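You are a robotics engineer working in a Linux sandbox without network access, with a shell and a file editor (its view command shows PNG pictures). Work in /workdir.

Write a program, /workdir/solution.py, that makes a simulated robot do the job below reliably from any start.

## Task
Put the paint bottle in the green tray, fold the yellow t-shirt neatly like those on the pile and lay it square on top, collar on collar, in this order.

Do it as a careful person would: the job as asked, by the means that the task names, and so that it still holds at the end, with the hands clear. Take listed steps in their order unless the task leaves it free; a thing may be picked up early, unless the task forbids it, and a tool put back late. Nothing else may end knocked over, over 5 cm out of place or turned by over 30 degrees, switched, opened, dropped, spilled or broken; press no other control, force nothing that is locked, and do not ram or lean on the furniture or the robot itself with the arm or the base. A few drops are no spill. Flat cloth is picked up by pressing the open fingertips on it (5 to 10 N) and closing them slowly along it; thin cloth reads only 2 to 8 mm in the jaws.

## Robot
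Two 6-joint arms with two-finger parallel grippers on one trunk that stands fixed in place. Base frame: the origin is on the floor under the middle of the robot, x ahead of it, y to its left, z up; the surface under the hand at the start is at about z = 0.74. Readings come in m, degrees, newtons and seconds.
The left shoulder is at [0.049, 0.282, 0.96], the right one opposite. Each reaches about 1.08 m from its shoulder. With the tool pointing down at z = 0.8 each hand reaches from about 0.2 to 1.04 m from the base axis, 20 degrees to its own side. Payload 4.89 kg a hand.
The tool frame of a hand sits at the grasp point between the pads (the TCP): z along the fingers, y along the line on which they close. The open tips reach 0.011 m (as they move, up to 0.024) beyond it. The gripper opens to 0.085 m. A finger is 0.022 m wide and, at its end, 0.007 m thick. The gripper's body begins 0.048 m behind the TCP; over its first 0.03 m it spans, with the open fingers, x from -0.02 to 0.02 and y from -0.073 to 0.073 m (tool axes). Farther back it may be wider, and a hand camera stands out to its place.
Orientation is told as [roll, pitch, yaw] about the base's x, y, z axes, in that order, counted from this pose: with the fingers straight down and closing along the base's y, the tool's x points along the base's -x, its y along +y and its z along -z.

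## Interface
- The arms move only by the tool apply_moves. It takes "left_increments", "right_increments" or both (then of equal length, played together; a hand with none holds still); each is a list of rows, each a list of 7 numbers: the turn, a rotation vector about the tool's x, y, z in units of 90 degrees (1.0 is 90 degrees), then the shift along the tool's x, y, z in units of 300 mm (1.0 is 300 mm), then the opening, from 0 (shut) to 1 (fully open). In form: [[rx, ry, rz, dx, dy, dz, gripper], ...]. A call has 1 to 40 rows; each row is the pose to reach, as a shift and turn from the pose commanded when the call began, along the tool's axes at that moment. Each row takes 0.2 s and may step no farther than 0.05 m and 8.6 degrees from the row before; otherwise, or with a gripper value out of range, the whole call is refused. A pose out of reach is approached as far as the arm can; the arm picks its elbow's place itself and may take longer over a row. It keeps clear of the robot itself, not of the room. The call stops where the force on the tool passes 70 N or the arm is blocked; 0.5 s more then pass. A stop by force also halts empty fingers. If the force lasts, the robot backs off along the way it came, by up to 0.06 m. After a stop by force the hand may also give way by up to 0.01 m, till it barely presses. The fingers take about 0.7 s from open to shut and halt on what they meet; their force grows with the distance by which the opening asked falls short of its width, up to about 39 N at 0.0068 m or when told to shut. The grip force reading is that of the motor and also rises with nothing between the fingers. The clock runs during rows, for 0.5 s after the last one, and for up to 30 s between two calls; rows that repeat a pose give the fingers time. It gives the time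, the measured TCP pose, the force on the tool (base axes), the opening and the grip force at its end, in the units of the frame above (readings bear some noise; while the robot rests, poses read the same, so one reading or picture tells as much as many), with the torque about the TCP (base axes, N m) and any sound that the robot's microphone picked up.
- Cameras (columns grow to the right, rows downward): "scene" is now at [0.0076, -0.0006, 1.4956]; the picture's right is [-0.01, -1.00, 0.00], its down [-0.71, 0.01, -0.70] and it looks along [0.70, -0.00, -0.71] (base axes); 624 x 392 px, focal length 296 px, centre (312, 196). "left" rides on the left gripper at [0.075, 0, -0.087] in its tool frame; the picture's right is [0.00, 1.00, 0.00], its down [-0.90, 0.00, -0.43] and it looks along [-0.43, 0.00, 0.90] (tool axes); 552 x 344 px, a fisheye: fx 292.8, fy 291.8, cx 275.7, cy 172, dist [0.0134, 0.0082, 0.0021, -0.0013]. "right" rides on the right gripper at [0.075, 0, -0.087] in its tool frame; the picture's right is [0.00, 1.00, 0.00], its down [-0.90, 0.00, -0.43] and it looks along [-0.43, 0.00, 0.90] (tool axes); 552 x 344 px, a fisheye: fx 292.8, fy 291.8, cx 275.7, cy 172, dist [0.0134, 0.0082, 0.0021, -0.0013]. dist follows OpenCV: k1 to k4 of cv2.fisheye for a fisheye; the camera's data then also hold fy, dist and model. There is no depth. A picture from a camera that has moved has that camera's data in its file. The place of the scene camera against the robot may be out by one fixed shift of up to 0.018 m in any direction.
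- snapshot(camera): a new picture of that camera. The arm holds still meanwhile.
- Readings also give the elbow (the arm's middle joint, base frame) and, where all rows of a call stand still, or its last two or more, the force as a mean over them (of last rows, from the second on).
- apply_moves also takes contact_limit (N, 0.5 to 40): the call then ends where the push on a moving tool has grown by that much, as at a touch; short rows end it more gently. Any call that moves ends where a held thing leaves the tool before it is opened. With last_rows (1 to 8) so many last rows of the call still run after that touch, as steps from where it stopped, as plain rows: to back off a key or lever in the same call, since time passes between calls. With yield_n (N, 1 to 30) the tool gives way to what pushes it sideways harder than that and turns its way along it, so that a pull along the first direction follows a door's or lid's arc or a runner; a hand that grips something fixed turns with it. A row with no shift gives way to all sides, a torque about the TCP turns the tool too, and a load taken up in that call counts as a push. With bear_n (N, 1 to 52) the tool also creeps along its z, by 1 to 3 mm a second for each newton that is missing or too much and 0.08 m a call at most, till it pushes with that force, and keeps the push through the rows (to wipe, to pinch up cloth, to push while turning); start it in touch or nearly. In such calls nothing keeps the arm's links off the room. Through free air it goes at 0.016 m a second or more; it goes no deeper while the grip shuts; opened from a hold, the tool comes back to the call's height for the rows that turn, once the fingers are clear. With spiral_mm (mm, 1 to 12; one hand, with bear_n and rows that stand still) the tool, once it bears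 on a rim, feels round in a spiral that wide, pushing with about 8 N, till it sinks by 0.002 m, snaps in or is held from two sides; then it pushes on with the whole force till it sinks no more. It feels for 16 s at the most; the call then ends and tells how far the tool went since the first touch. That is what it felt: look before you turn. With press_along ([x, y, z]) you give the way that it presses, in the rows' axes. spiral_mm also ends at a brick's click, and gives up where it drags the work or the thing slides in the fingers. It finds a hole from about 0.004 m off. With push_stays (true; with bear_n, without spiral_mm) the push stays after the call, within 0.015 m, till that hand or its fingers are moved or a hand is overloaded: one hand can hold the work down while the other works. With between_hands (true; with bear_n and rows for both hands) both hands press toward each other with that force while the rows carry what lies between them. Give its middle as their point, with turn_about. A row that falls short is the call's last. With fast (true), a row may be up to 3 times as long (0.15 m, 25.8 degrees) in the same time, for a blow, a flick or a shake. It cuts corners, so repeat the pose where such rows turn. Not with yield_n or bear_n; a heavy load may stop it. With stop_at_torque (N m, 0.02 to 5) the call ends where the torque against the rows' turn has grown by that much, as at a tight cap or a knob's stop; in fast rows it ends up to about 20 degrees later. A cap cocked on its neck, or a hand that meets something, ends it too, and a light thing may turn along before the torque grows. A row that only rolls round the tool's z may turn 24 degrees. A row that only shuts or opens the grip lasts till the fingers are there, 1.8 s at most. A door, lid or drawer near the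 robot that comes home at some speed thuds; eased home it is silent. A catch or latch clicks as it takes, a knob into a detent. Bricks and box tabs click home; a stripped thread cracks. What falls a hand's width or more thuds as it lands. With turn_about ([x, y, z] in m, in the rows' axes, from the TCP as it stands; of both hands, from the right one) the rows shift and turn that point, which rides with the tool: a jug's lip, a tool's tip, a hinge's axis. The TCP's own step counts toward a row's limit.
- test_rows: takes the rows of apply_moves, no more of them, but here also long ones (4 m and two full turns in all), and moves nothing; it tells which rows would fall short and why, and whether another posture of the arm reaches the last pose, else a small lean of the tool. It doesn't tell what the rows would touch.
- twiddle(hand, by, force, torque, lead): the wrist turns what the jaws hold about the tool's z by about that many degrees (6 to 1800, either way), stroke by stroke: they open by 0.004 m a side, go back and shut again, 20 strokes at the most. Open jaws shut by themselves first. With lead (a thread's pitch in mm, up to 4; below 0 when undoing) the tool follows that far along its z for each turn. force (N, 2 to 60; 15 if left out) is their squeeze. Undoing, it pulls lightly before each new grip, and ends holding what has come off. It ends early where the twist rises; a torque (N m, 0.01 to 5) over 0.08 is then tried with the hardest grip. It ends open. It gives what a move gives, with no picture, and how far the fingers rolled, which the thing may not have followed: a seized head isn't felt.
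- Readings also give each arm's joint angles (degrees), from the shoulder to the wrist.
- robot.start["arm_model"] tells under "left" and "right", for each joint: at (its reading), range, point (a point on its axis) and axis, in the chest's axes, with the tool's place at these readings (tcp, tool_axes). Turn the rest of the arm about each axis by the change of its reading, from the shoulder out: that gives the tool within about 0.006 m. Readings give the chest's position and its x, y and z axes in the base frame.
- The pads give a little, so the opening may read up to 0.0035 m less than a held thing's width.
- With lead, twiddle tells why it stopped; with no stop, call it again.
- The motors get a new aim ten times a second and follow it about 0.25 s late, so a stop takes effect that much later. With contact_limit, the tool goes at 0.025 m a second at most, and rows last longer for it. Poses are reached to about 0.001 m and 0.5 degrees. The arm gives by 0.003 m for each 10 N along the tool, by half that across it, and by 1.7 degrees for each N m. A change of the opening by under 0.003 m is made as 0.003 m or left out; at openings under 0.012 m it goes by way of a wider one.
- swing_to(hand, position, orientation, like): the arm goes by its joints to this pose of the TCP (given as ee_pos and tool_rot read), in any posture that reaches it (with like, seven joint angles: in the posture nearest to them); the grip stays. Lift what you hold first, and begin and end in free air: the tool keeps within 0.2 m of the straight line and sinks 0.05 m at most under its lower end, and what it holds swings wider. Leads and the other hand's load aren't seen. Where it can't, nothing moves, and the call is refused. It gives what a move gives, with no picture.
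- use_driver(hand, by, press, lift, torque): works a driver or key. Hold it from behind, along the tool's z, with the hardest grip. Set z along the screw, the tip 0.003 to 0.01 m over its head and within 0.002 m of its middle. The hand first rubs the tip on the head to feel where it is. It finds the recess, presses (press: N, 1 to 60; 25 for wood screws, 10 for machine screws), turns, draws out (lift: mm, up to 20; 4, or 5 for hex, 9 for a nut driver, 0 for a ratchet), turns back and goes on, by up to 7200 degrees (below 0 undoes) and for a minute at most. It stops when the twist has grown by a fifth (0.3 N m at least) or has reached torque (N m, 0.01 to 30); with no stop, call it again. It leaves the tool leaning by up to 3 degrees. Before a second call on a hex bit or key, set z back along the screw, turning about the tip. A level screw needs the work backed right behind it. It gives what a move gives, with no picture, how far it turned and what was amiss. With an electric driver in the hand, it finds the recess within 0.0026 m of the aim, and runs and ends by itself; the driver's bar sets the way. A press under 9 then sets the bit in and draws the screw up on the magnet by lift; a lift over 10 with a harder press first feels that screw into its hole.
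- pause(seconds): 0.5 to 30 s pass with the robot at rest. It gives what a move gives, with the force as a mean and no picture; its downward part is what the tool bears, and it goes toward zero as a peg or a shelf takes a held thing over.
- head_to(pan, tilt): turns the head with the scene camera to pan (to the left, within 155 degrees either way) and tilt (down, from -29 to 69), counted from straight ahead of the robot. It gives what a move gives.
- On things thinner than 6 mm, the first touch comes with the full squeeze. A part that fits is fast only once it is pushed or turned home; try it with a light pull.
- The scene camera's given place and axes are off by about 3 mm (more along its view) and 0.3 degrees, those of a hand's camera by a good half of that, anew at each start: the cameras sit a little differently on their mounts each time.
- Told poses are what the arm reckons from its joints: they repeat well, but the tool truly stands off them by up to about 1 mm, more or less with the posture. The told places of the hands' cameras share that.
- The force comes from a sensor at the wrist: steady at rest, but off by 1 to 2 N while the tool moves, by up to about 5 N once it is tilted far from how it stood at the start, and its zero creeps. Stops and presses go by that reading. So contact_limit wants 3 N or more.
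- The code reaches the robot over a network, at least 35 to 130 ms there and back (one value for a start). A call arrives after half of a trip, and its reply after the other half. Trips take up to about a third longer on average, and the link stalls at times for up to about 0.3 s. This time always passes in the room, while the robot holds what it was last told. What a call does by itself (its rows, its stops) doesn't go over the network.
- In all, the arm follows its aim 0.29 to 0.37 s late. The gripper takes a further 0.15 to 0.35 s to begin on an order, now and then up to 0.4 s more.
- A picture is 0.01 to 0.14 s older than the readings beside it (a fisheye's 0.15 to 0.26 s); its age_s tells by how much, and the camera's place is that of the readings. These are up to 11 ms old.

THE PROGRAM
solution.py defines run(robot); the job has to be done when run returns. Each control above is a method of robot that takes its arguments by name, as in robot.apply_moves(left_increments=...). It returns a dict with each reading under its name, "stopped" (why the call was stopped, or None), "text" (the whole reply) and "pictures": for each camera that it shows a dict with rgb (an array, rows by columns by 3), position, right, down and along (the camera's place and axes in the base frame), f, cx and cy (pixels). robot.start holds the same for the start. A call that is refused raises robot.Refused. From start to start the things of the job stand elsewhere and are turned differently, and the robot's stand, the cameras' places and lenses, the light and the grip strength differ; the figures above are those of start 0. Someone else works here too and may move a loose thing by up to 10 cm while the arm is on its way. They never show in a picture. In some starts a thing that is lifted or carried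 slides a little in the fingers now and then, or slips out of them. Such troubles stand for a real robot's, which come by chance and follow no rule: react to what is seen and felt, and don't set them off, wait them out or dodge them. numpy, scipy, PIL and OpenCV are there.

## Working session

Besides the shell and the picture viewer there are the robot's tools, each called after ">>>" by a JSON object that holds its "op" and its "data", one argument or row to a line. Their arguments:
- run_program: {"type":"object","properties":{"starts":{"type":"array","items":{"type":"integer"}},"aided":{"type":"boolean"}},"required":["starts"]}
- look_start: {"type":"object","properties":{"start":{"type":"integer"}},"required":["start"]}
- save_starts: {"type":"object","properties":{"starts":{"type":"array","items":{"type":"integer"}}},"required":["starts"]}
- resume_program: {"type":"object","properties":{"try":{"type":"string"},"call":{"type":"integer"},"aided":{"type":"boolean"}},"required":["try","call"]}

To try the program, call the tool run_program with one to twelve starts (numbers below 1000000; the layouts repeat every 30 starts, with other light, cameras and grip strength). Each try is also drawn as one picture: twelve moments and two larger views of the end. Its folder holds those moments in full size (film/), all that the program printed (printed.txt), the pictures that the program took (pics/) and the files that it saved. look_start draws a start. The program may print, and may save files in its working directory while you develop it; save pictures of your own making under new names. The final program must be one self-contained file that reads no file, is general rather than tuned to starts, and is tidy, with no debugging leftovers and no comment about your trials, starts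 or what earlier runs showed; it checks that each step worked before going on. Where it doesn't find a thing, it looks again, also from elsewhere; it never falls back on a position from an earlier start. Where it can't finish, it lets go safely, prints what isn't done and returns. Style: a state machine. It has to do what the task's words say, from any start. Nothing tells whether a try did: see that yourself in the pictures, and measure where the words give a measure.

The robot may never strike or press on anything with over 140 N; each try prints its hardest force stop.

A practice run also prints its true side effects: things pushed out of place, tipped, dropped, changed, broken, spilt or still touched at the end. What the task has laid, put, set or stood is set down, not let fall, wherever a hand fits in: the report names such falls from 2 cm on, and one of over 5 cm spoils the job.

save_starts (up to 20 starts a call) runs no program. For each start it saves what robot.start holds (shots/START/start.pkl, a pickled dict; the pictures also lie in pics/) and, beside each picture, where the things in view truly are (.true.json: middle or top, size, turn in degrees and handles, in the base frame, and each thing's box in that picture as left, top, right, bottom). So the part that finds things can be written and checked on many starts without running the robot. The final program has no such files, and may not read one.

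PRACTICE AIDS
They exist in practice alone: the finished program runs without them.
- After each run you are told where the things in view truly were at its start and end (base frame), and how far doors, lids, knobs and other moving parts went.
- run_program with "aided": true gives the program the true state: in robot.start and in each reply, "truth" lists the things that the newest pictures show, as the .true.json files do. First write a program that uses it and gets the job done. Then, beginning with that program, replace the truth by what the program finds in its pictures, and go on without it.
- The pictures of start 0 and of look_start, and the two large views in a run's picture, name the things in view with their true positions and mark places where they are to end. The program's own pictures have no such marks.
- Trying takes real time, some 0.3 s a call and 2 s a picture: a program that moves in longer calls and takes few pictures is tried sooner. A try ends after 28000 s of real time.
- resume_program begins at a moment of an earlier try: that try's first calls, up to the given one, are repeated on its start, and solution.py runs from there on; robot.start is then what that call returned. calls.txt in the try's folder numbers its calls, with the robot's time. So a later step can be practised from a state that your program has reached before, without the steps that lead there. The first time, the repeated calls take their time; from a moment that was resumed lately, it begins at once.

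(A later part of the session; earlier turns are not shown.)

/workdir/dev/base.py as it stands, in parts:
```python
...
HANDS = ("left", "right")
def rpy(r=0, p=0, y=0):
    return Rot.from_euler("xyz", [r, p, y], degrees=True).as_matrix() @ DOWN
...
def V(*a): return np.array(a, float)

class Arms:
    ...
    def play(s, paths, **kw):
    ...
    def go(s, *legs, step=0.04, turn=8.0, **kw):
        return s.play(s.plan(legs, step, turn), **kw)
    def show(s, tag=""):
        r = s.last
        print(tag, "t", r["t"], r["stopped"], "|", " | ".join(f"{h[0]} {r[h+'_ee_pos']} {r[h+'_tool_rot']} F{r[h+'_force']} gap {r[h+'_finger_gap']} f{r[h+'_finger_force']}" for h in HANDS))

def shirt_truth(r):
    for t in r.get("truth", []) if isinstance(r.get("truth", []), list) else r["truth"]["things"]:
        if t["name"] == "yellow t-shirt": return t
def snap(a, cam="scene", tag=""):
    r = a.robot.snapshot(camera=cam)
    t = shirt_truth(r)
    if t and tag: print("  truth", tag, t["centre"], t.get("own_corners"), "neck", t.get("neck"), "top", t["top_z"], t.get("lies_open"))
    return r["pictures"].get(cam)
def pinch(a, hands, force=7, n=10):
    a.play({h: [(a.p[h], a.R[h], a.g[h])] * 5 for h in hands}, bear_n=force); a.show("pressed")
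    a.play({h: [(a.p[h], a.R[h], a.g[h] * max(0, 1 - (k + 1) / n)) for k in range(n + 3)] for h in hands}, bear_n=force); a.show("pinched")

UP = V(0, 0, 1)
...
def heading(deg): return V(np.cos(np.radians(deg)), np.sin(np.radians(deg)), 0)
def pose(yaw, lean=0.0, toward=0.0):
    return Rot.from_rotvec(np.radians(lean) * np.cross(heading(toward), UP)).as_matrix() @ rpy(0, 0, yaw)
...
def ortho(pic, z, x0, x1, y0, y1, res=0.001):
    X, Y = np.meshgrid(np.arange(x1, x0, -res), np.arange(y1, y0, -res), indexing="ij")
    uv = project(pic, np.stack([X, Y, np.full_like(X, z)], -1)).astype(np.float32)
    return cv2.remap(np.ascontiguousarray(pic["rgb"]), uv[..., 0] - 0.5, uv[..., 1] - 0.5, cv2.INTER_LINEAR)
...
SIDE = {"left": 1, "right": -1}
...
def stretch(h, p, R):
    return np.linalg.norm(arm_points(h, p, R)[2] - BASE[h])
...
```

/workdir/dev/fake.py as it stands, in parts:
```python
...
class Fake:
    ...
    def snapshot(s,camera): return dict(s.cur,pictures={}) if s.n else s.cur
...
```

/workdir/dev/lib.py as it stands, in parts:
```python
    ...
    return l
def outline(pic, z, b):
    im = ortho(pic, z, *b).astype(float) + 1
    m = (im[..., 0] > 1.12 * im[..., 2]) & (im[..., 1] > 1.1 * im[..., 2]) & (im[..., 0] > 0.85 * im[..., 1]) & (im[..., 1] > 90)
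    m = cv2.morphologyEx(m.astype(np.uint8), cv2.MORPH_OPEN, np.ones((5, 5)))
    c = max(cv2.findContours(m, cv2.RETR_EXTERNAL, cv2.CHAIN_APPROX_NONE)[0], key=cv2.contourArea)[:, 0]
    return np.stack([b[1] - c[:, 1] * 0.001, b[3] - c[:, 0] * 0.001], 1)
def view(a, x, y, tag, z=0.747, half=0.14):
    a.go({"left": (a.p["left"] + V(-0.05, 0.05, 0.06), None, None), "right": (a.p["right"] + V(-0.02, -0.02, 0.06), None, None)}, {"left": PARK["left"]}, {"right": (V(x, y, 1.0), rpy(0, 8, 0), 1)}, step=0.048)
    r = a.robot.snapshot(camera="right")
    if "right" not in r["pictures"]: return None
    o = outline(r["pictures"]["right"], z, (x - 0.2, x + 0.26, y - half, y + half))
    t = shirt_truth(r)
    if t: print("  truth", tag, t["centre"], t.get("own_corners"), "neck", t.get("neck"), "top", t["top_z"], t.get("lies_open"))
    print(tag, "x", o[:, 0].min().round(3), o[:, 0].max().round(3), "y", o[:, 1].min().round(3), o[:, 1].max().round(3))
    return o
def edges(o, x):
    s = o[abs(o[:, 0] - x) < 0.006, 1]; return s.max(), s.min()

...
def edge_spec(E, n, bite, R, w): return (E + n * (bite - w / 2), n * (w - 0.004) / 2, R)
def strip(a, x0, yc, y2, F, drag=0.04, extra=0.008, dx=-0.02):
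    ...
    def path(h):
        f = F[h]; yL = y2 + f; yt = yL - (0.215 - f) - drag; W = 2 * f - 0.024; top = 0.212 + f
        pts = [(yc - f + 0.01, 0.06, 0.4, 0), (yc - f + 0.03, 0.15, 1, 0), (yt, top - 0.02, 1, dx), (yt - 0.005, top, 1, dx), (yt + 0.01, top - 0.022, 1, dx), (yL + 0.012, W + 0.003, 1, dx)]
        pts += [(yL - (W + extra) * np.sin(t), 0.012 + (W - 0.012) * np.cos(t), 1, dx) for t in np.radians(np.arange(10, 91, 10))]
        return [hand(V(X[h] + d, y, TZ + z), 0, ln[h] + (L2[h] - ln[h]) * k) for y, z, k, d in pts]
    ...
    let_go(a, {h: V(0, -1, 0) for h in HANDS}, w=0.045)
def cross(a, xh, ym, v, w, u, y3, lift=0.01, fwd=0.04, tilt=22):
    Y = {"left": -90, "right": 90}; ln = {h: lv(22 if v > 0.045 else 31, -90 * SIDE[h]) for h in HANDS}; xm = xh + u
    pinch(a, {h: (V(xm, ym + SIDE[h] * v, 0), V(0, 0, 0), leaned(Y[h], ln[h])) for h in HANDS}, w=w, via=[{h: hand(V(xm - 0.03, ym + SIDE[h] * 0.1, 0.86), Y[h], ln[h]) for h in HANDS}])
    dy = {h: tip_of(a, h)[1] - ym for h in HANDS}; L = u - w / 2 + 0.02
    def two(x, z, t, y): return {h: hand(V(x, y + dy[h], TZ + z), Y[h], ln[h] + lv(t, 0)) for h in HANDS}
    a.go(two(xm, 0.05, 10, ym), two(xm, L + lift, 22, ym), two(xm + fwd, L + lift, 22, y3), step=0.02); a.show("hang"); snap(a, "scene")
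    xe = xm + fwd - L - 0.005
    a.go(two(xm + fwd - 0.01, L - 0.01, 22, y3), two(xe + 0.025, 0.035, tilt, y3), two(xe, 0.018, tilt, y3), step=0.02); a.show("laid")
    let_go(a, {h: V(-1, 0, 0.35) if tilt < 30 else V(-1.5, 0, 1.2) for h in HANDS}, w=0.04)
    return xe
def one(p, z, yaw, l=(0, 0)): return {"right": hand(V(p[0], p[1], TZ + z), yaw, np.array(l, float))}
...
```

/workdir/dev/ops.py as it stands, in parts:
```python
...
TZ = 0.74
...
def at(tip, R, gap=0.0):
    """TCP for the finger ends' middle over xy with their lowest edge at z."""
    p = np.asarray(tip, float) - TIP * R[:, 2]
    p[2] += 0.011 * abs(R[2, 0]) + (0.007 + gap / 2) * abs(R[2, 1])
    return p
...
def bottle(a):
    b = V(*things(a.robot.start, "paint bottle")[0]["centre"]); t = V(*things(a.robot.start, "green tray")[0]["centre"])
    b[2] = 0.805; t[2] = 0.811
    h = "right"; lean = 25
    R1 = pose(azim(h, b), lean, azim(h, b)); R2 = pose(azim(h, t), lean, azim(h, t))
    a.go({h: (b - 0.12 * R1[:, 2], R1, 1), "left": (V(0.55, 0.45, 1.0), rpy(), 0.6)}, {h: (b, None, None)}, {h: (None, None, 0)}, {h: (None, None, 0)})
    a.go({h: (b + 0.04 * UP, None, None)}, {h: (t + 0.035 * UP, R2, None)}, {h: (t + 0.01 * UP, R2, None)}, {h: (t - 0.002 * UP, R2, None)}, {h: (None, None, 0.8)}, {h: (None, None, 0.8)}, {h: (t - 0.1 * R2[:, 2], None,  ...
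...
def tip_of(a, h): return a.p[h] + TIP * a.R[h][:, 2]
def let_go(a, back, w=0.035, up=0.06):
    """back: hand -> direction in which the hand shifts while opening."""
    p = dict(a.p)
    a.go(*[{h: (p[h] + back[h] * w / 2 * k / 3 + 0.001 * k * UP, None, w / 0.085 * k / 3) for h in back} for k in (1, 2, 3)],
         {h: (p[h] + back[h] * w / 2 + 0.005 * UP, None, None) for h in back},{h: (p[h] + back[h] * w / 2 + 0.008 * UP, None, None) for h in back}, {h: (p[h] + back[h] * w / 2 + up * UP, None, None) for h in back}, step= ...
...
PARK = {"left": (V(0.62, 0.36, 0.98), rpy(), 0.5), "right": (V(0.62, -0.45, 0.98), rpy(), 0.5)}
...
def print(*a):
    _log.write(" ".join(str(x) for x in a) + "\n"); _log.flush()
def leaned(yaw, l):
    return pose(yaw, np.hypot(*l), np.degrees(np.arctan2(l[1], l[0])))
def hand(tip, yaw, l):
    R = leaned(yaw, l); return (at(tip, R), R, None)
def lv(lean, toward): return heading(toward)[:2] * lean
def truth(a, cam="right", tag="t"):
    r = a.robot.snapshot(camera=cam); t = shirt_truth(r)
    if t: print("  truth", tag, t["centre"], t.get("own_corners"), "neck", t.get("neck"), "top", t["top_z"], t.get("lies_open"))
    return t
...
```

View /workdir/pics/a.png

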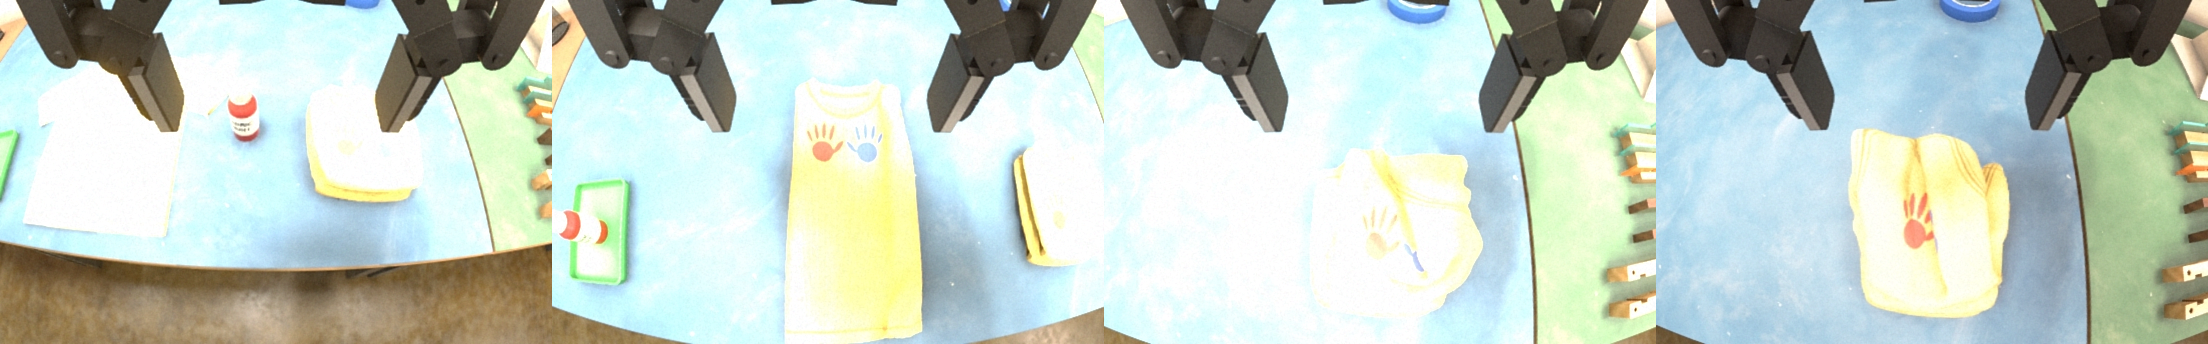

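```bash
cd /workdir
python3 - <<'E'
s=open('/workdir/dev/lib.py').read()
i=s.index('def outline'); j=s.index('def view')
s=s[:i]+'''def blob(pic, z, b, near=None):
    im = cv2.GaussianBlur(ortho(pic, z, *b).astype(np.float32), (0, 0), 1.2)
    m = (im[..., 0] > im[..., 2] + 2) & (im[..., 0] > 0.9 * im[..., 1]) & (im[..., 0] > 95)
    m = cv2.morphologyEx(m.astype(np.uint8), cv2.MORPH_OPEN, np.ones((5, 5)))
    cs = [c for c in cv2.findContours(m, cv2.RETR_EXTERNAL, cv2.CHAIN_APPROX_NONE)[0] if cv2.contourArea(c) > 8000]
    cs = [np.stack([b[1] - c[:, 0, 1] * 0.001, b[3] - c[:, 0, 0] * 0.001], 1) for c in cs]
    if near is None: near = V((b[0] + b[1]) / 2, (b[2] + b[3]) / 2)
    return min(cs, key=lambda c: np.linalg.norm(c.mean(0) - near[:2]))
def outline(pic, z, b): return blob(pic, z, b)
def packet_pose(o, psi):
    for _ in range(2):
        d = heading(psi)[:2]; l = heading(psi + 90)[:2]; u = o @ d; v = o @ l
        near = u < u.min() + 0.06; vm = (v[near].min() + v[near].max()) / 2
        e = (abs(v - vm) < 0.055) & (u < u.min() + 0.04); k, c = np.polyfit(v[e] - vm, u[e], 1)
        far = u > u.max() - 0.07; vf = (v[far].min() + v[far].max()) / 2
        E = c * d + vm * l; a1 = -np.degrees(np.arctan(k)); a2 = np.degrees(np.arctan2(vf - vm, 0.11)); psi = psi + (a1 + a2) / 2
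    print("  pose", E.round(3), round(psi, 1), "edge", round(a1, 1), "axis", round(a2, 1), "len", round(u.max() - u.min(), 3), "w", round(np.ptp(v[near]), 3), round(np.ptp(v[far]), 3))
    return V(E[0], E[1], 0), psi
'''+s[j:]
i=s.index('def cross'); j=s.index('def one')
s=s[:i]+'''def cross(a, xh, ym, v, w, u, y3, lift=0.01, fwd=0.04, tilt=22, flat=0.01):
    Y = {"left": -90, "right": 90}; ln = {h: lv(22 if v > 0.045 else 31, -90 * SIDE[h]) for h in HANDS}; xm = xh + u
    pinch(a, {h: (V(xm, ym + SIDE[h] * v, 0), V(0, 0, 0), leaned(Y[h], ln[h])) for h in HANDS}, w=w, via=[{h: hand(V(xm - 0.03, ym + SIDE[h] * 0.1, 0.86), Y[h], ln[h]) for h in HANDS}])
    dy = {h: tip_of(a, h)[1] - ym for h in HANDS}; L = u - w / 2
    def two(x, z, t, y): return {h: hand(V(x, y + dy[h], TZ + z), Y[h], ln[h] + lv(t, 0)) for h in HANDS}
    a.go(two(xm, 0.05, 10, ym), two(xm, L + lift, 18, ym), two(xm + fwd, L + lift, 18, y3), step=0.02); a.show("hang"); snap(a, "scene")
    xe = xm + fwd - L - 0.015 - flat
    a.go(two(xm + fwd - flat, L + min(lift, 0.003), 22, y3), two(xe + 0.025, 0.035, tilt, y3), two(xe, 0.018, tilt, y3), step=0.02); a.show("laid")
    let_go(a, {h: V(-1, 0, 0.35) if tilt < 30 else V(-1.5, 0, 1.2) for h in HANDS}, w=0.04)
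    return xe
def slide(a, c, psi0, path, force=7):
    def P(c, psi, up):
        for ln in range(10, 50, 2):
            R = pose(psi, ln, psi)
            if stretch("right", at(V(path[-1][0][0], path[-1][0][1], TZ), pose(path[-1][1], ln, path[-1][1])), pose(path[-1][1], ln, path[-1][1])) < 0.79: break
        return at(V(c[0], c[1], TZ + up), R) + 0.013 * R[:, 2], R, 1
    a.go({"right": P(c, psi0, 0.06)}, {"right": P(c, psi0, 0.02)}, {"right": P(c, psi0, 0.006)})
    a.play({"right": [(a.p["right"], a.R["right"], 1)] * 3}, bear_n=force); a.show("pressed")
    off = a.p["right"] - P(c, psi0, 0)[0]
    a.go(*[{"right": (P(q, y, 0)[0] + off, P(q, y, 0)[1], 1)} for q, y in path], step=0.015, turn=4, bear_n=force); a.show("slid")
'''+s[j:]
open('/workdir/dev/lib.py','w').write(s)
E
cat > dev/p12.py <<'E'
def run(robot):
    a = Arms(robot); var = int(os.getcwd().split("start")[-1]) // 30 % 6
    t0 = time.time()
    tr = shirt_truth(robot.start); x0 = tr["own_corners"][0][0]; yc = tr["centre"][1]
    C = V(0.808, -0.48, 0.78); psi = -2; d = heading(psi); l = heading(psi + 90)
    bottle(a)
    y2 = yc + 0.0
    strip(a, x0, yc, y2, dict(left=(0.078, 0.074)[var % 2], right=0.071), extra=(0.004, 0.0, 0.004, 0.0, 0.008, 0.004)[var])
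    o = view(a, x0 + 0.14, y2, "strip"); print("real", time.time() - t0)
    if o is None: o = np.array([[x, y2 + s * 0.078] for x in np.arange(x0 - 0.02, x0 + 0.336, 0.001) for s in (-1, 1)])
    xh = o[:, 0].min(); ym = np.mean(edges(o, xh + 0.17)); y3 = ym
    lift, flat, v = [(-0.005, 0.05, 0.058), (-0.005, 0.05, 0.058), (0.004, 0.03, 0.058), (0.004, 0.03, 0.064), (0.015, 0.01, 0.058), (-0.012, 0.06, 0.052)][var]
    xe = cross(a, xh, ym, v, 0.04, 0.17, y3, lift=lift, fwd=0.04 + flat, flat=flat)
    o = view(a, xe + 0.1, y3, "packet", z=0.752); print("real", time.time() - t0)
    E, p0 = packet_pose(o, 0) if o is not None else (V(xe - 0.02, y3, 0), 0)
    G = C + 0.235 * d; c = E + 0.087 * heading(p0)
    slide(a, c, p0, [(V(G[0], c[1] - 0.12, 0), psi), (G, psi)])
    a.go({"right": (a.p["right"] + V(-0.01, 0, 0.08), None, None)}, {"right": (V(G[0] - 0.05, G[1], 0.96), rpy(0, -12, 0), 1)})
    r = a.robot.snapshot(camera="right"); t = shirt_truth(r); print("  truth behind", t["centre"], t["own_corners"], t["neck"], t["top_z"])
    E, p0 = packet_pose(blob(r["pictures"]["right"], 0.752, (G[0] - 0.125, G[0] + 0.15, G[1] - 0.15, G[1] + 0.15)), psi) if r["pictures"] else (G - 0.087 * d, psi)
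    H, tl, bite, w = [(0.07, 15, 0.026, 0.044), (0.085, 15, 0.026, 0.044), (0.10, 15, 0.026, 0.044), (0.075, 45, 0.026, 0.044), (0.085, 45, 0.04, 0.058), (0.08, 30, 0.045, 0.042)][var]
    R = pose(90 + p0, 8, p0)
    pinch(a, {"right": edge_spec(E, heading(p0), bite, R, w)}, w=w)
    T = tip_of(a, "right")
    def o(p, z, t=tl): return one(p, z, 90 + psi, lv(t, psi))
    a.go(o(T, 0.025, 15), o(T - 0.01 * d, H * 0.8), o(C + 0.12 * d, H), o(C + 0.085 * d, H), step=0.015); snap(a, "scene")
    a.go(o(C + 0.0 * d, H), step=0.015); snap(a, "scene")
    b = bite - 0.092
    a.go(o(C + (b + 0.02) * d, min(H, 0.072), max(tl, 25)), o(C + b * d, 0.058, 45), step=0.015)
    let_go(a, {"right": -1.3 * d + 0.6 * UP}, w=0.04)
    a.go({"right": (C + V(0.02, 0, 0.22), rpy(0, 5, 0), 1), "left": PARK["left"]}); truth(a, "right", "end")
    print("real", time.time() - t0)
E
cat dev/base.py dev/ops.py dev/lib.py dev/p12.py > solution.py; python3 dev/fake.py 724 754 784 814 844 874
```

```text
start 724
  call 18 line [291, 267, 61, 34] clear (0.344, 0) stretch {'right': (0.814, 20)}
  t 86.20000000000056
start 754
  call 18 line [291, 267, 61, 34] clear (0.344, 0) stretch {'right': (0.814, 20)}
  t 86.20000000000056
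start 784
  call 18 line [291, 267, 61, 34] clear (0.344, 0) stretch {'right': (0.814, 20)}
  t 86.40000000000056
start 814
  call 18 line [291, 267, 61, 34] clear (0.344, 0) stretch {'right': (0.814, 20)}
  t 86.20000000000056
start 844
  call 18 line [291, 267, 61, 34] clear (0.344, 0) stretch {'right': (0.814, 20)}
  t 86.20000000000056
start 874
  call 18 line [291, 267, 61, 34] clear (0.344, 0) stretch {'right': (0.814, 20)}
  t 86.20000000000056
```

```bash
cd /workdir && ls dev runs && cat dev/base.py dev/ops.py
```

```text
dev:
base.py
fake.py
lay.py
lib.py
multi.py
ops.py
ov.py
p1.py
p10.py
p11.py
p12.py
p2.py
p3.py
p4.py
p5.py
p6.py
p7.py
p8.py
p9.py
sheet.py
top.py
var.txt

runs:
003_start0
004_start0
005_start0
005_start30
006_start0
006_start30
006_start64
007_start0
007_start30
007_start60
007_start90
008_start0
008_start138
008_start30
008_start60
008_start90
009_start0
009_start34
009_start60
010_start124
010_start154
010_start184
010_start214
010_start94
011_start364
011_start394
011_start424
011_start454
011_start484
011_start514
012_start424
013_start424
014_start424
015_start544
015_start574
015_start604
015_start634
015_start664
015_start694
016_start424
import numpy as np, cv2, time
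from scipy.spatial.transform import Rotation as Rot, Slerp

DOWN = np.diag([-1.0, 1.0, -1.0])
HANDS = ("left", "right")
def rpy(r=0, p=0, y=0):
    return Rot.from_euler("xyz", [r, p, y], degrees=True).as_matrix() @ DOWN
def to_rpy(R):
    return Rot.from_matrix(R @ DOWN).as_euler("xyz", degrees=True)
def V(*a): return np.array(a, float)

class Arms:
    def __init__(s, robot):
        s.robot = robot
        s.last = robot.start
        s.p, s.R, s.g = {}, {}, {}
        for h in HANDS:
            s.sync(h)
            gap = s.last[h + "_finger_gap"]
            s.g[h] = 0.0 if gap < 0.012 else min(1.0, gap / 0.085)
    def sync(s, h):
        s.p[h] = np.array(s.last[h + "_ee_pos"], float)
        s.R[h] = rpy(*s.last[h + "_tool_rot"])
    def rows(s, h, poses):
        out = []
        for p, R, g in poses:
            out.append([*(Rot.from_matrix(s.R[h].T @ R).as_rotvec() / (np.pi / 2)), *(s.R[h].T @ (p - s.p[h]) / 0.3), float(np.clip(g, 0, 1))])
        return [[float(x) for x in r] for r in out]
    def play(s, paths, **kw):
        n = max(len(v) for v in paths.values())
        paths = {h: list(v) + [v[-1]] * (n - len(v)) for h, v in paths.items()}
        for i in range(0, n, 40):
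            part = {h: v[i:i + 40] for h, v in paths.items()}
            s.last = s.robot.apply_moves(**{h + "_increments": s.rows(h, v) for h, v in part.items()}, **kw)
            for h, v in part.items():
                s.p[h], s.R[h], s.g[h] = v[-1]
                if s.last["stopped"] or "bear_n" in kw or (i + 40 >= n and np.linalg.norm(s.p[h] - s.last[h + "_ee_pos"]) > 0.006):
                    s.sync(h)
            if s.last["stopped"]:
                break
        return s.last
    def plan(s, legs, step=0.04, turn=8.0):
        """legs: list of {hand: (p, R, g)}; None keeps."""
        hands = sorted({h for l in legs for h in l})
        cur = {h: (s.p[h], s.R[h], s.g[h]) for h in hands}
        paths = {h: [] for h in hands}
        for leg in legs:
            to = {h: tuple(c if v is None else v for v, c in zip(leg.get(h, (None,) * 3), cur[h])) for h in hands}
            n = 1
            for h in hands:
                n = max(n, int(np.ceil(np.linalg.norm(to[h][0] - cur[h][0]) / step)),
                        int(np.ceil(np.degrees(Rot.from_matrix(cur[h][1].T @ to[h][1]).magnitude()) / turn)))
            for h in hands:
                rv = Rot.from_matrix(cur[h][1].T @ to[h][1]).as_rotvec()
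                for k in range(1, n + 1):
                    f = k / n
                    paths[h].append((cur[h][0] + f * (np.asarray(to[h][0], float) - cur[h][0]), cur[h][1] @ Rot.from_rotvec(f * rv).as_matrix(), cur[h][2] + f * (to[h][2] - cur[h][2])))
            cur = {h: (np.asarray(to[h][0], float), to[h][1], to[h][2]) for h in hands}
        return paths
    def go(s, *legs, step=0.04, turn=8.0, **kw):
        return s.play(s.plan(legs, step, turn), **kw)
    def show(s, tag=""):
        r = s.last
        print(tag, "t", r["t"], r["stopped"], "|", " | ".join(f"{h[0]} {r[h+'_ee_pos']} {r[h+'_tool_rot']} F{r[h+'_force']} gap {r[h+'_finger_gap']} f{r[h+'_finger_force']}" for h in HANDS))

def shirt_truth(r):
    for t in r.get("truth", []) if isinstance(r.get("truth", []), list) else r["truth"]["things"]:
        if t["name"] == "yellow t-shirt": return t
def snap(a, cam="scene", tag=""):
    r = a.robot.snapshot(camera=cam)
    t = shirt_truth(r)
    if t and tag: print("  truth", tag, t["centre"], t.get("own_corners"), "neck", t.get("neck"), "top", t["top_z"], t.get("lies_open"))
    return r["pictures"].get(cam)
def pinch(a, hands, force=7, n=10):
    a.play({h: [(a.p[h], a.R[h], a.g[h])] * 5 for h in hands}, bear_n=force); a.show("pressed")
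    a.play({h: [(a.p[h], a.R[h], a.g[h] * max(0, 1 - (k + 1) / n)) for k in range(n + 3)] for h in hands}, bear_n=force); a.show("pinched")

UP = V(0, 0, 1)
def unit(v):
    v = np.asarray(v, float); return v / np.linalg.norm(v)
def heading(deg): return V(np.cos(np.radians(deg)), np.sin(np.radians(deg)), 0)
def pose(yaw, lean=0.0, toward=0.0):
    return Rot.from_rotvec(np.radians(lean) * np.cross(heading(toward), UP)).as_matrix() @ rpy(0, 0, yaw)
def project(pic, P):
    d = np.asarray(P, float) - np.array(pic["position"])
    x, y, z = d @ np.array(pic["right"]), d @ np.array(pic["down"]), d @ np.array(pic["along"])
    if pic.get("model") == "fisheye":
        r = np.hypot(x, y) + 1e-12; t = np.arctan2(r, z); k = pic["dist"]
        td = t * (1 + k[0] * t**2 + k[1] * t**4 + k[2] * t**6 + k[3] * t**8)
        return np.stack([pic["cx"] + pic["f"] * td * x / r, pic["cy"] + pic["fy"] * td * y / r], -1)
    return np.stack([pic["cx"] + pic["f"] * x / z, pic["cy"] + pic["f"] * y / z], -1)
def ortho(pic, z, x0, x1, y0, y1, res=0.001):
    X, Y = np.meshgrid(np.arange(x1, x0, -res), np.arange(y1, y0, -res), indexing="ij")
    uv = project(pic, np.stack([X, Y, np.full_like(X, z)], -1)).astype(np.float32)
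    return cv2.remap(np.ascontiguousarray(pic["rgb"]), uv[..., 0] - 0.5, uv[..., 1] - 0.5, cv2.INTER_LINEAR)
BASE = {"left": V(0.06, 0.42, 0.96), "right": V(0.06, -0.42, 0.96)}
SIDE = {"left": 1, "right": -1}
def arm_points(h, p, R):
    z = R[:, 2]; W = p - 0.242 * z; d = W - BASE[h]
    az = np.arctan2(d[1], d[0]) + SIDE[h] * np.arcsin(min(1, 0.134 / np.hypot(d[0], d[1])))
    e = V(np.cos(az), np.sin(az), 0); n = np.cross(UP, e)
    a = unit(np.cross(z, n))
    W2 = W - 0.1 * a; W1 = W2 + SIDE[h] * 0.134 * n
    return W, W2, W1
def stretch(h, p, R):
    return np.linalg.norm(arm_points(h, p, R)[2] - BASE[h])
def capsules(h, p, R):
    z = R[:, 2]; W, W2, W1 = arm_points(h, p, R)
    n = unit(W1 - W2); d = W1 - BASE[h]; D = min(np.linalg.norm(d), 0.8169); e = unit(d); up = unit(UP - e * e[2])
    along = (0.425**2 - 0.392**2 + D * D) / (2 * D)
    E = BASE[h] + along * e + np.sqrt(max(0, 0.425**2 - along**2)) * up
    cam = p + R @ V(0.075, 0, -0.087); y = R[:, 1]
    return [(p + 0.015 * z, p - 0.04 * z, 0.025), (p - 0.065 * z - 0.035 * y, p - 0.065 * z + 0.035 * y, 0.025), (p - 0.1 * z, W - 0.02 * z, 0.042), (W, W2 + 0.2 * (W2 - W), 0.042),
            (W2, W1 + 0.02 * n, 0.042), (W1, E, 0.045), (E - 0.13 * n, BASE[h] - 0.13 * n, 0.06), (cam, cam - 0.01 * z, 0.025)]
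def clearance(pl, Rl, pr, Rr):
    f = np.linspace(0, 1, 12)[:, None]
    pts = [(np.vstack([a + f * (b - a) for a, b, r in c]), np.repeat([r for a, b, r in c], len(f))) for c in (capsules("left", pl, Rl), capsules("right", pr, Rr))]
    return (np.linalg.norm(pts[0][0][:, None] - pts[1][0][None], axis=-1) - pts[0][1][:, None] - pts[1][1][None]).min()
import os
TZ = 0.74
TIP = 0.024
def at(tip, R, gap=0.0):
    """TCP for the finger ends' middle over xy with their lowest edge at z."""
    p = np.asarray(tip, float) - TIP * R[:, 2]
    p[2] += 0.011 * abs(R[2, 0]) + (0.007 + gap / 2) * abs(R[2, 1])
    return p
def things(r, name):
    tr = r["truth"] if isinstance(r["truth"], list) else r["truth"]["things"]
    return [t for t in tr if t["name"] == name]
def azim(h, p):
    d = np.asarray(p)[:2] - BASE[h][:2]; return np.degrees(np.arctan2(d[1], d[0]))
def bottle(a):
    b = V(*things(a.robot.start, "paint bottle")[0]["centre"]); t = V(*things(a.robot.start, "green tray")[0]["centre"])
    b[2] = 0.805; t[2] = 0.811
    h = "right"; lean = 25
    R1 = pose(azim(h, b), lean, azim(h, b)); R2 = pose(azim(h, t), lean, azim(h, t))
    a.go({h: (b - 0.12 * R1[:, 2], R1, 1), "left": (V(0.55, 0.45, 1.0), rpy(), 0.6)}, {h: (b, None, None)}, {h: (None, None, 0)}, {h: (None, None, 0)})
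    a.go({h: (b + 0.04 * UP, None, None)}, {h: (t + 0.035 * UP, R2, None)}, {h: (t + 0.01 * UP, R2, None)}, {h: (t - 0.002 * UP, R2, None)}, {h: (None, None, 0.8)}, {h: (None, None, 0.8)}, {h: (t - 0.1 * R2[:, 2], None, None)}); a.show("bottle")
def grab(a, spec, w=0.042, force=6, via=()):
    """spec: hand -> (edge point, inward dir, bite, R). The inner finger stays put."""
    c = {h: V(E[0], E[1], TZ + 0.003) + n * (b - w / 2) for h, (E, n, b, R) in spec.items()}
    a.go(*via, {h: (at(c[h] + 0.05 * UP, spec[h][3]), spec[h][3], w / 0.085) for h in spec}, {h: (at(c[h] + 0.012 * UP, spec[h][3]), None, None) for h in spec}, {h: (at(c[h], spec[h][3]), None, None) for h in spec})
    a.play({h: [(a.p[h], a.R[h], a.g[h])] * 3 for h in spec}, bear_n=force); a.show("pressed")
    N = 7
    a.play({h: [(a.p[h] + spec[h][1] * (w - 0.004) / 2 * min(1, (k + 1) / N) + spec[h][1] * 0.0002 * k, a.R[h], a.g[h] * max(0, 1 - (k + 1) / N)) for k in range(N + 2)] for h in spec}, bear_n=force); a.show("pinched")
def tip_of(a, h): return a.p[h] + TIP * a.R[h][:, 2]
def let_go(a, back, w=0.035, up=0.06):
    """back: hand -> direction in which the hand shifts while opening."""
    p = dict(a.p)
    a.go(*[{h: (p[h] + back[h] * w / 2 * k / 3 + 0.001 * k * UP, None, w / 0.085 * k / 3) for h in back} for k in (1, 2, 3)],
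         {h: (p[h] + back[h] * w / 2 + 0.005 * UP, None, None) for h in back},{h: (p[h] + back[h] * w / 2 + 0.008 * UP, None, None) for h in back}, {h: (p[h] + back[h] * w / 2 + up * UP, None, None) for h in back}, step=0.025)
def arc(h, P, Q, height, yaw0, yaw1, lean0, lean1, n=10):
    legs = []
    for k in range(1, n + 1):
        f = k / n; c = (1 - np.cos(np.pi * f)) / 2
        t = P + (Q - P) * c + UP * height * np.sin(np.pi * f)
        l = np.asarray(lean0) * (1 - f) + np.asarray(lean1) * f
        R = pose(yaw0 + (yaw1 - yaw0) * f, np.hypot(*l), np.degrees(np.arctan2(l[1], l[0])))
        legs.append({h: (at(t, R), R, None)})
    return legs
PARK = {"left": (V(0.62, 0.36, 0.98), rpy(), 0.5), "right": (V(0.62, -0.45, 0.98), rpy(), 0.5)}
def look(a, tag, x=0.8, y=-0.06):
    a.go({"left": PARK["left"], "right": (V(x, y, 0.96), rpy(0, 5, 0), 1)}, step=0.048)
    return snap(a, "right", tag)
_log = open("log.txt", "w")
def print(*a):
    _log.write(" ".join(str(x) for x in a) + "\n"); _log.flush()
def leaned(yaw, l):
    return pose(yaw, np.hypot(*l), np.degrees(np.arctan2(l[1], l[0])))
def hand(tip, yaw, l):
    R = leaned(yaw, l); return (at(tip, R), R, None)
def lv(lean, toward): return heading(toward)[:2] * lean
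def truth(a, cam="right", tag="t"):
    r = a.robot.snapshot(camera=cam); t = shirt_truth(r)
    if t: print("  truth", tag, t["centre"], t.get("own_corners"), "neck", t.get("neck"), "top", t["top_z"], t.get("lies_open"))
    return t
def ridge(a, spec, w=0.04, force=6, via=()):
    c = {h: V(E[0], E[1], TZ + 0.004) for h, (E, R) in spec.items()}
    a.go(*via, {h: (at(c[h] + 0.05 * UP, spec[h][1]), spec[h][1], w / 0.085) for h in spec}, {h: (at(c[h] + 0.012 * UP, spec[h][1]), None, None) for h in spec}, {h: (at(c[h], spec[h][1]), None, None) for h in spec})
    a.play({h: [(a.p[h], a.R[h], a.g[h])] * 3 for h in spec}, bear_n=force); a.show("pressed")
    N = 7
    a.play({h: [(a.p[h] + V(0.0002 * k, 0, 0), a.R[h], a.g[h] * max(0, 1 - (k + 1) / N)) for k in range(N + 2)] for h in spec}, bear_n=force); a.show("pinched")
def overview(a, x, y, tag):
    a.go({"left": (a.p["left"] + V(-0.05, 0.05, 0.06), None, None), "right": (a.p["right"] + V(-0.02, -0.02, 0.06), None, None)}, {"left": PARK["left"]}, {"right": (V(x, y, 1.0), rpy(0, 8, 0), 1)}, step=0.048)
    return truth(a, "right", tag)
```

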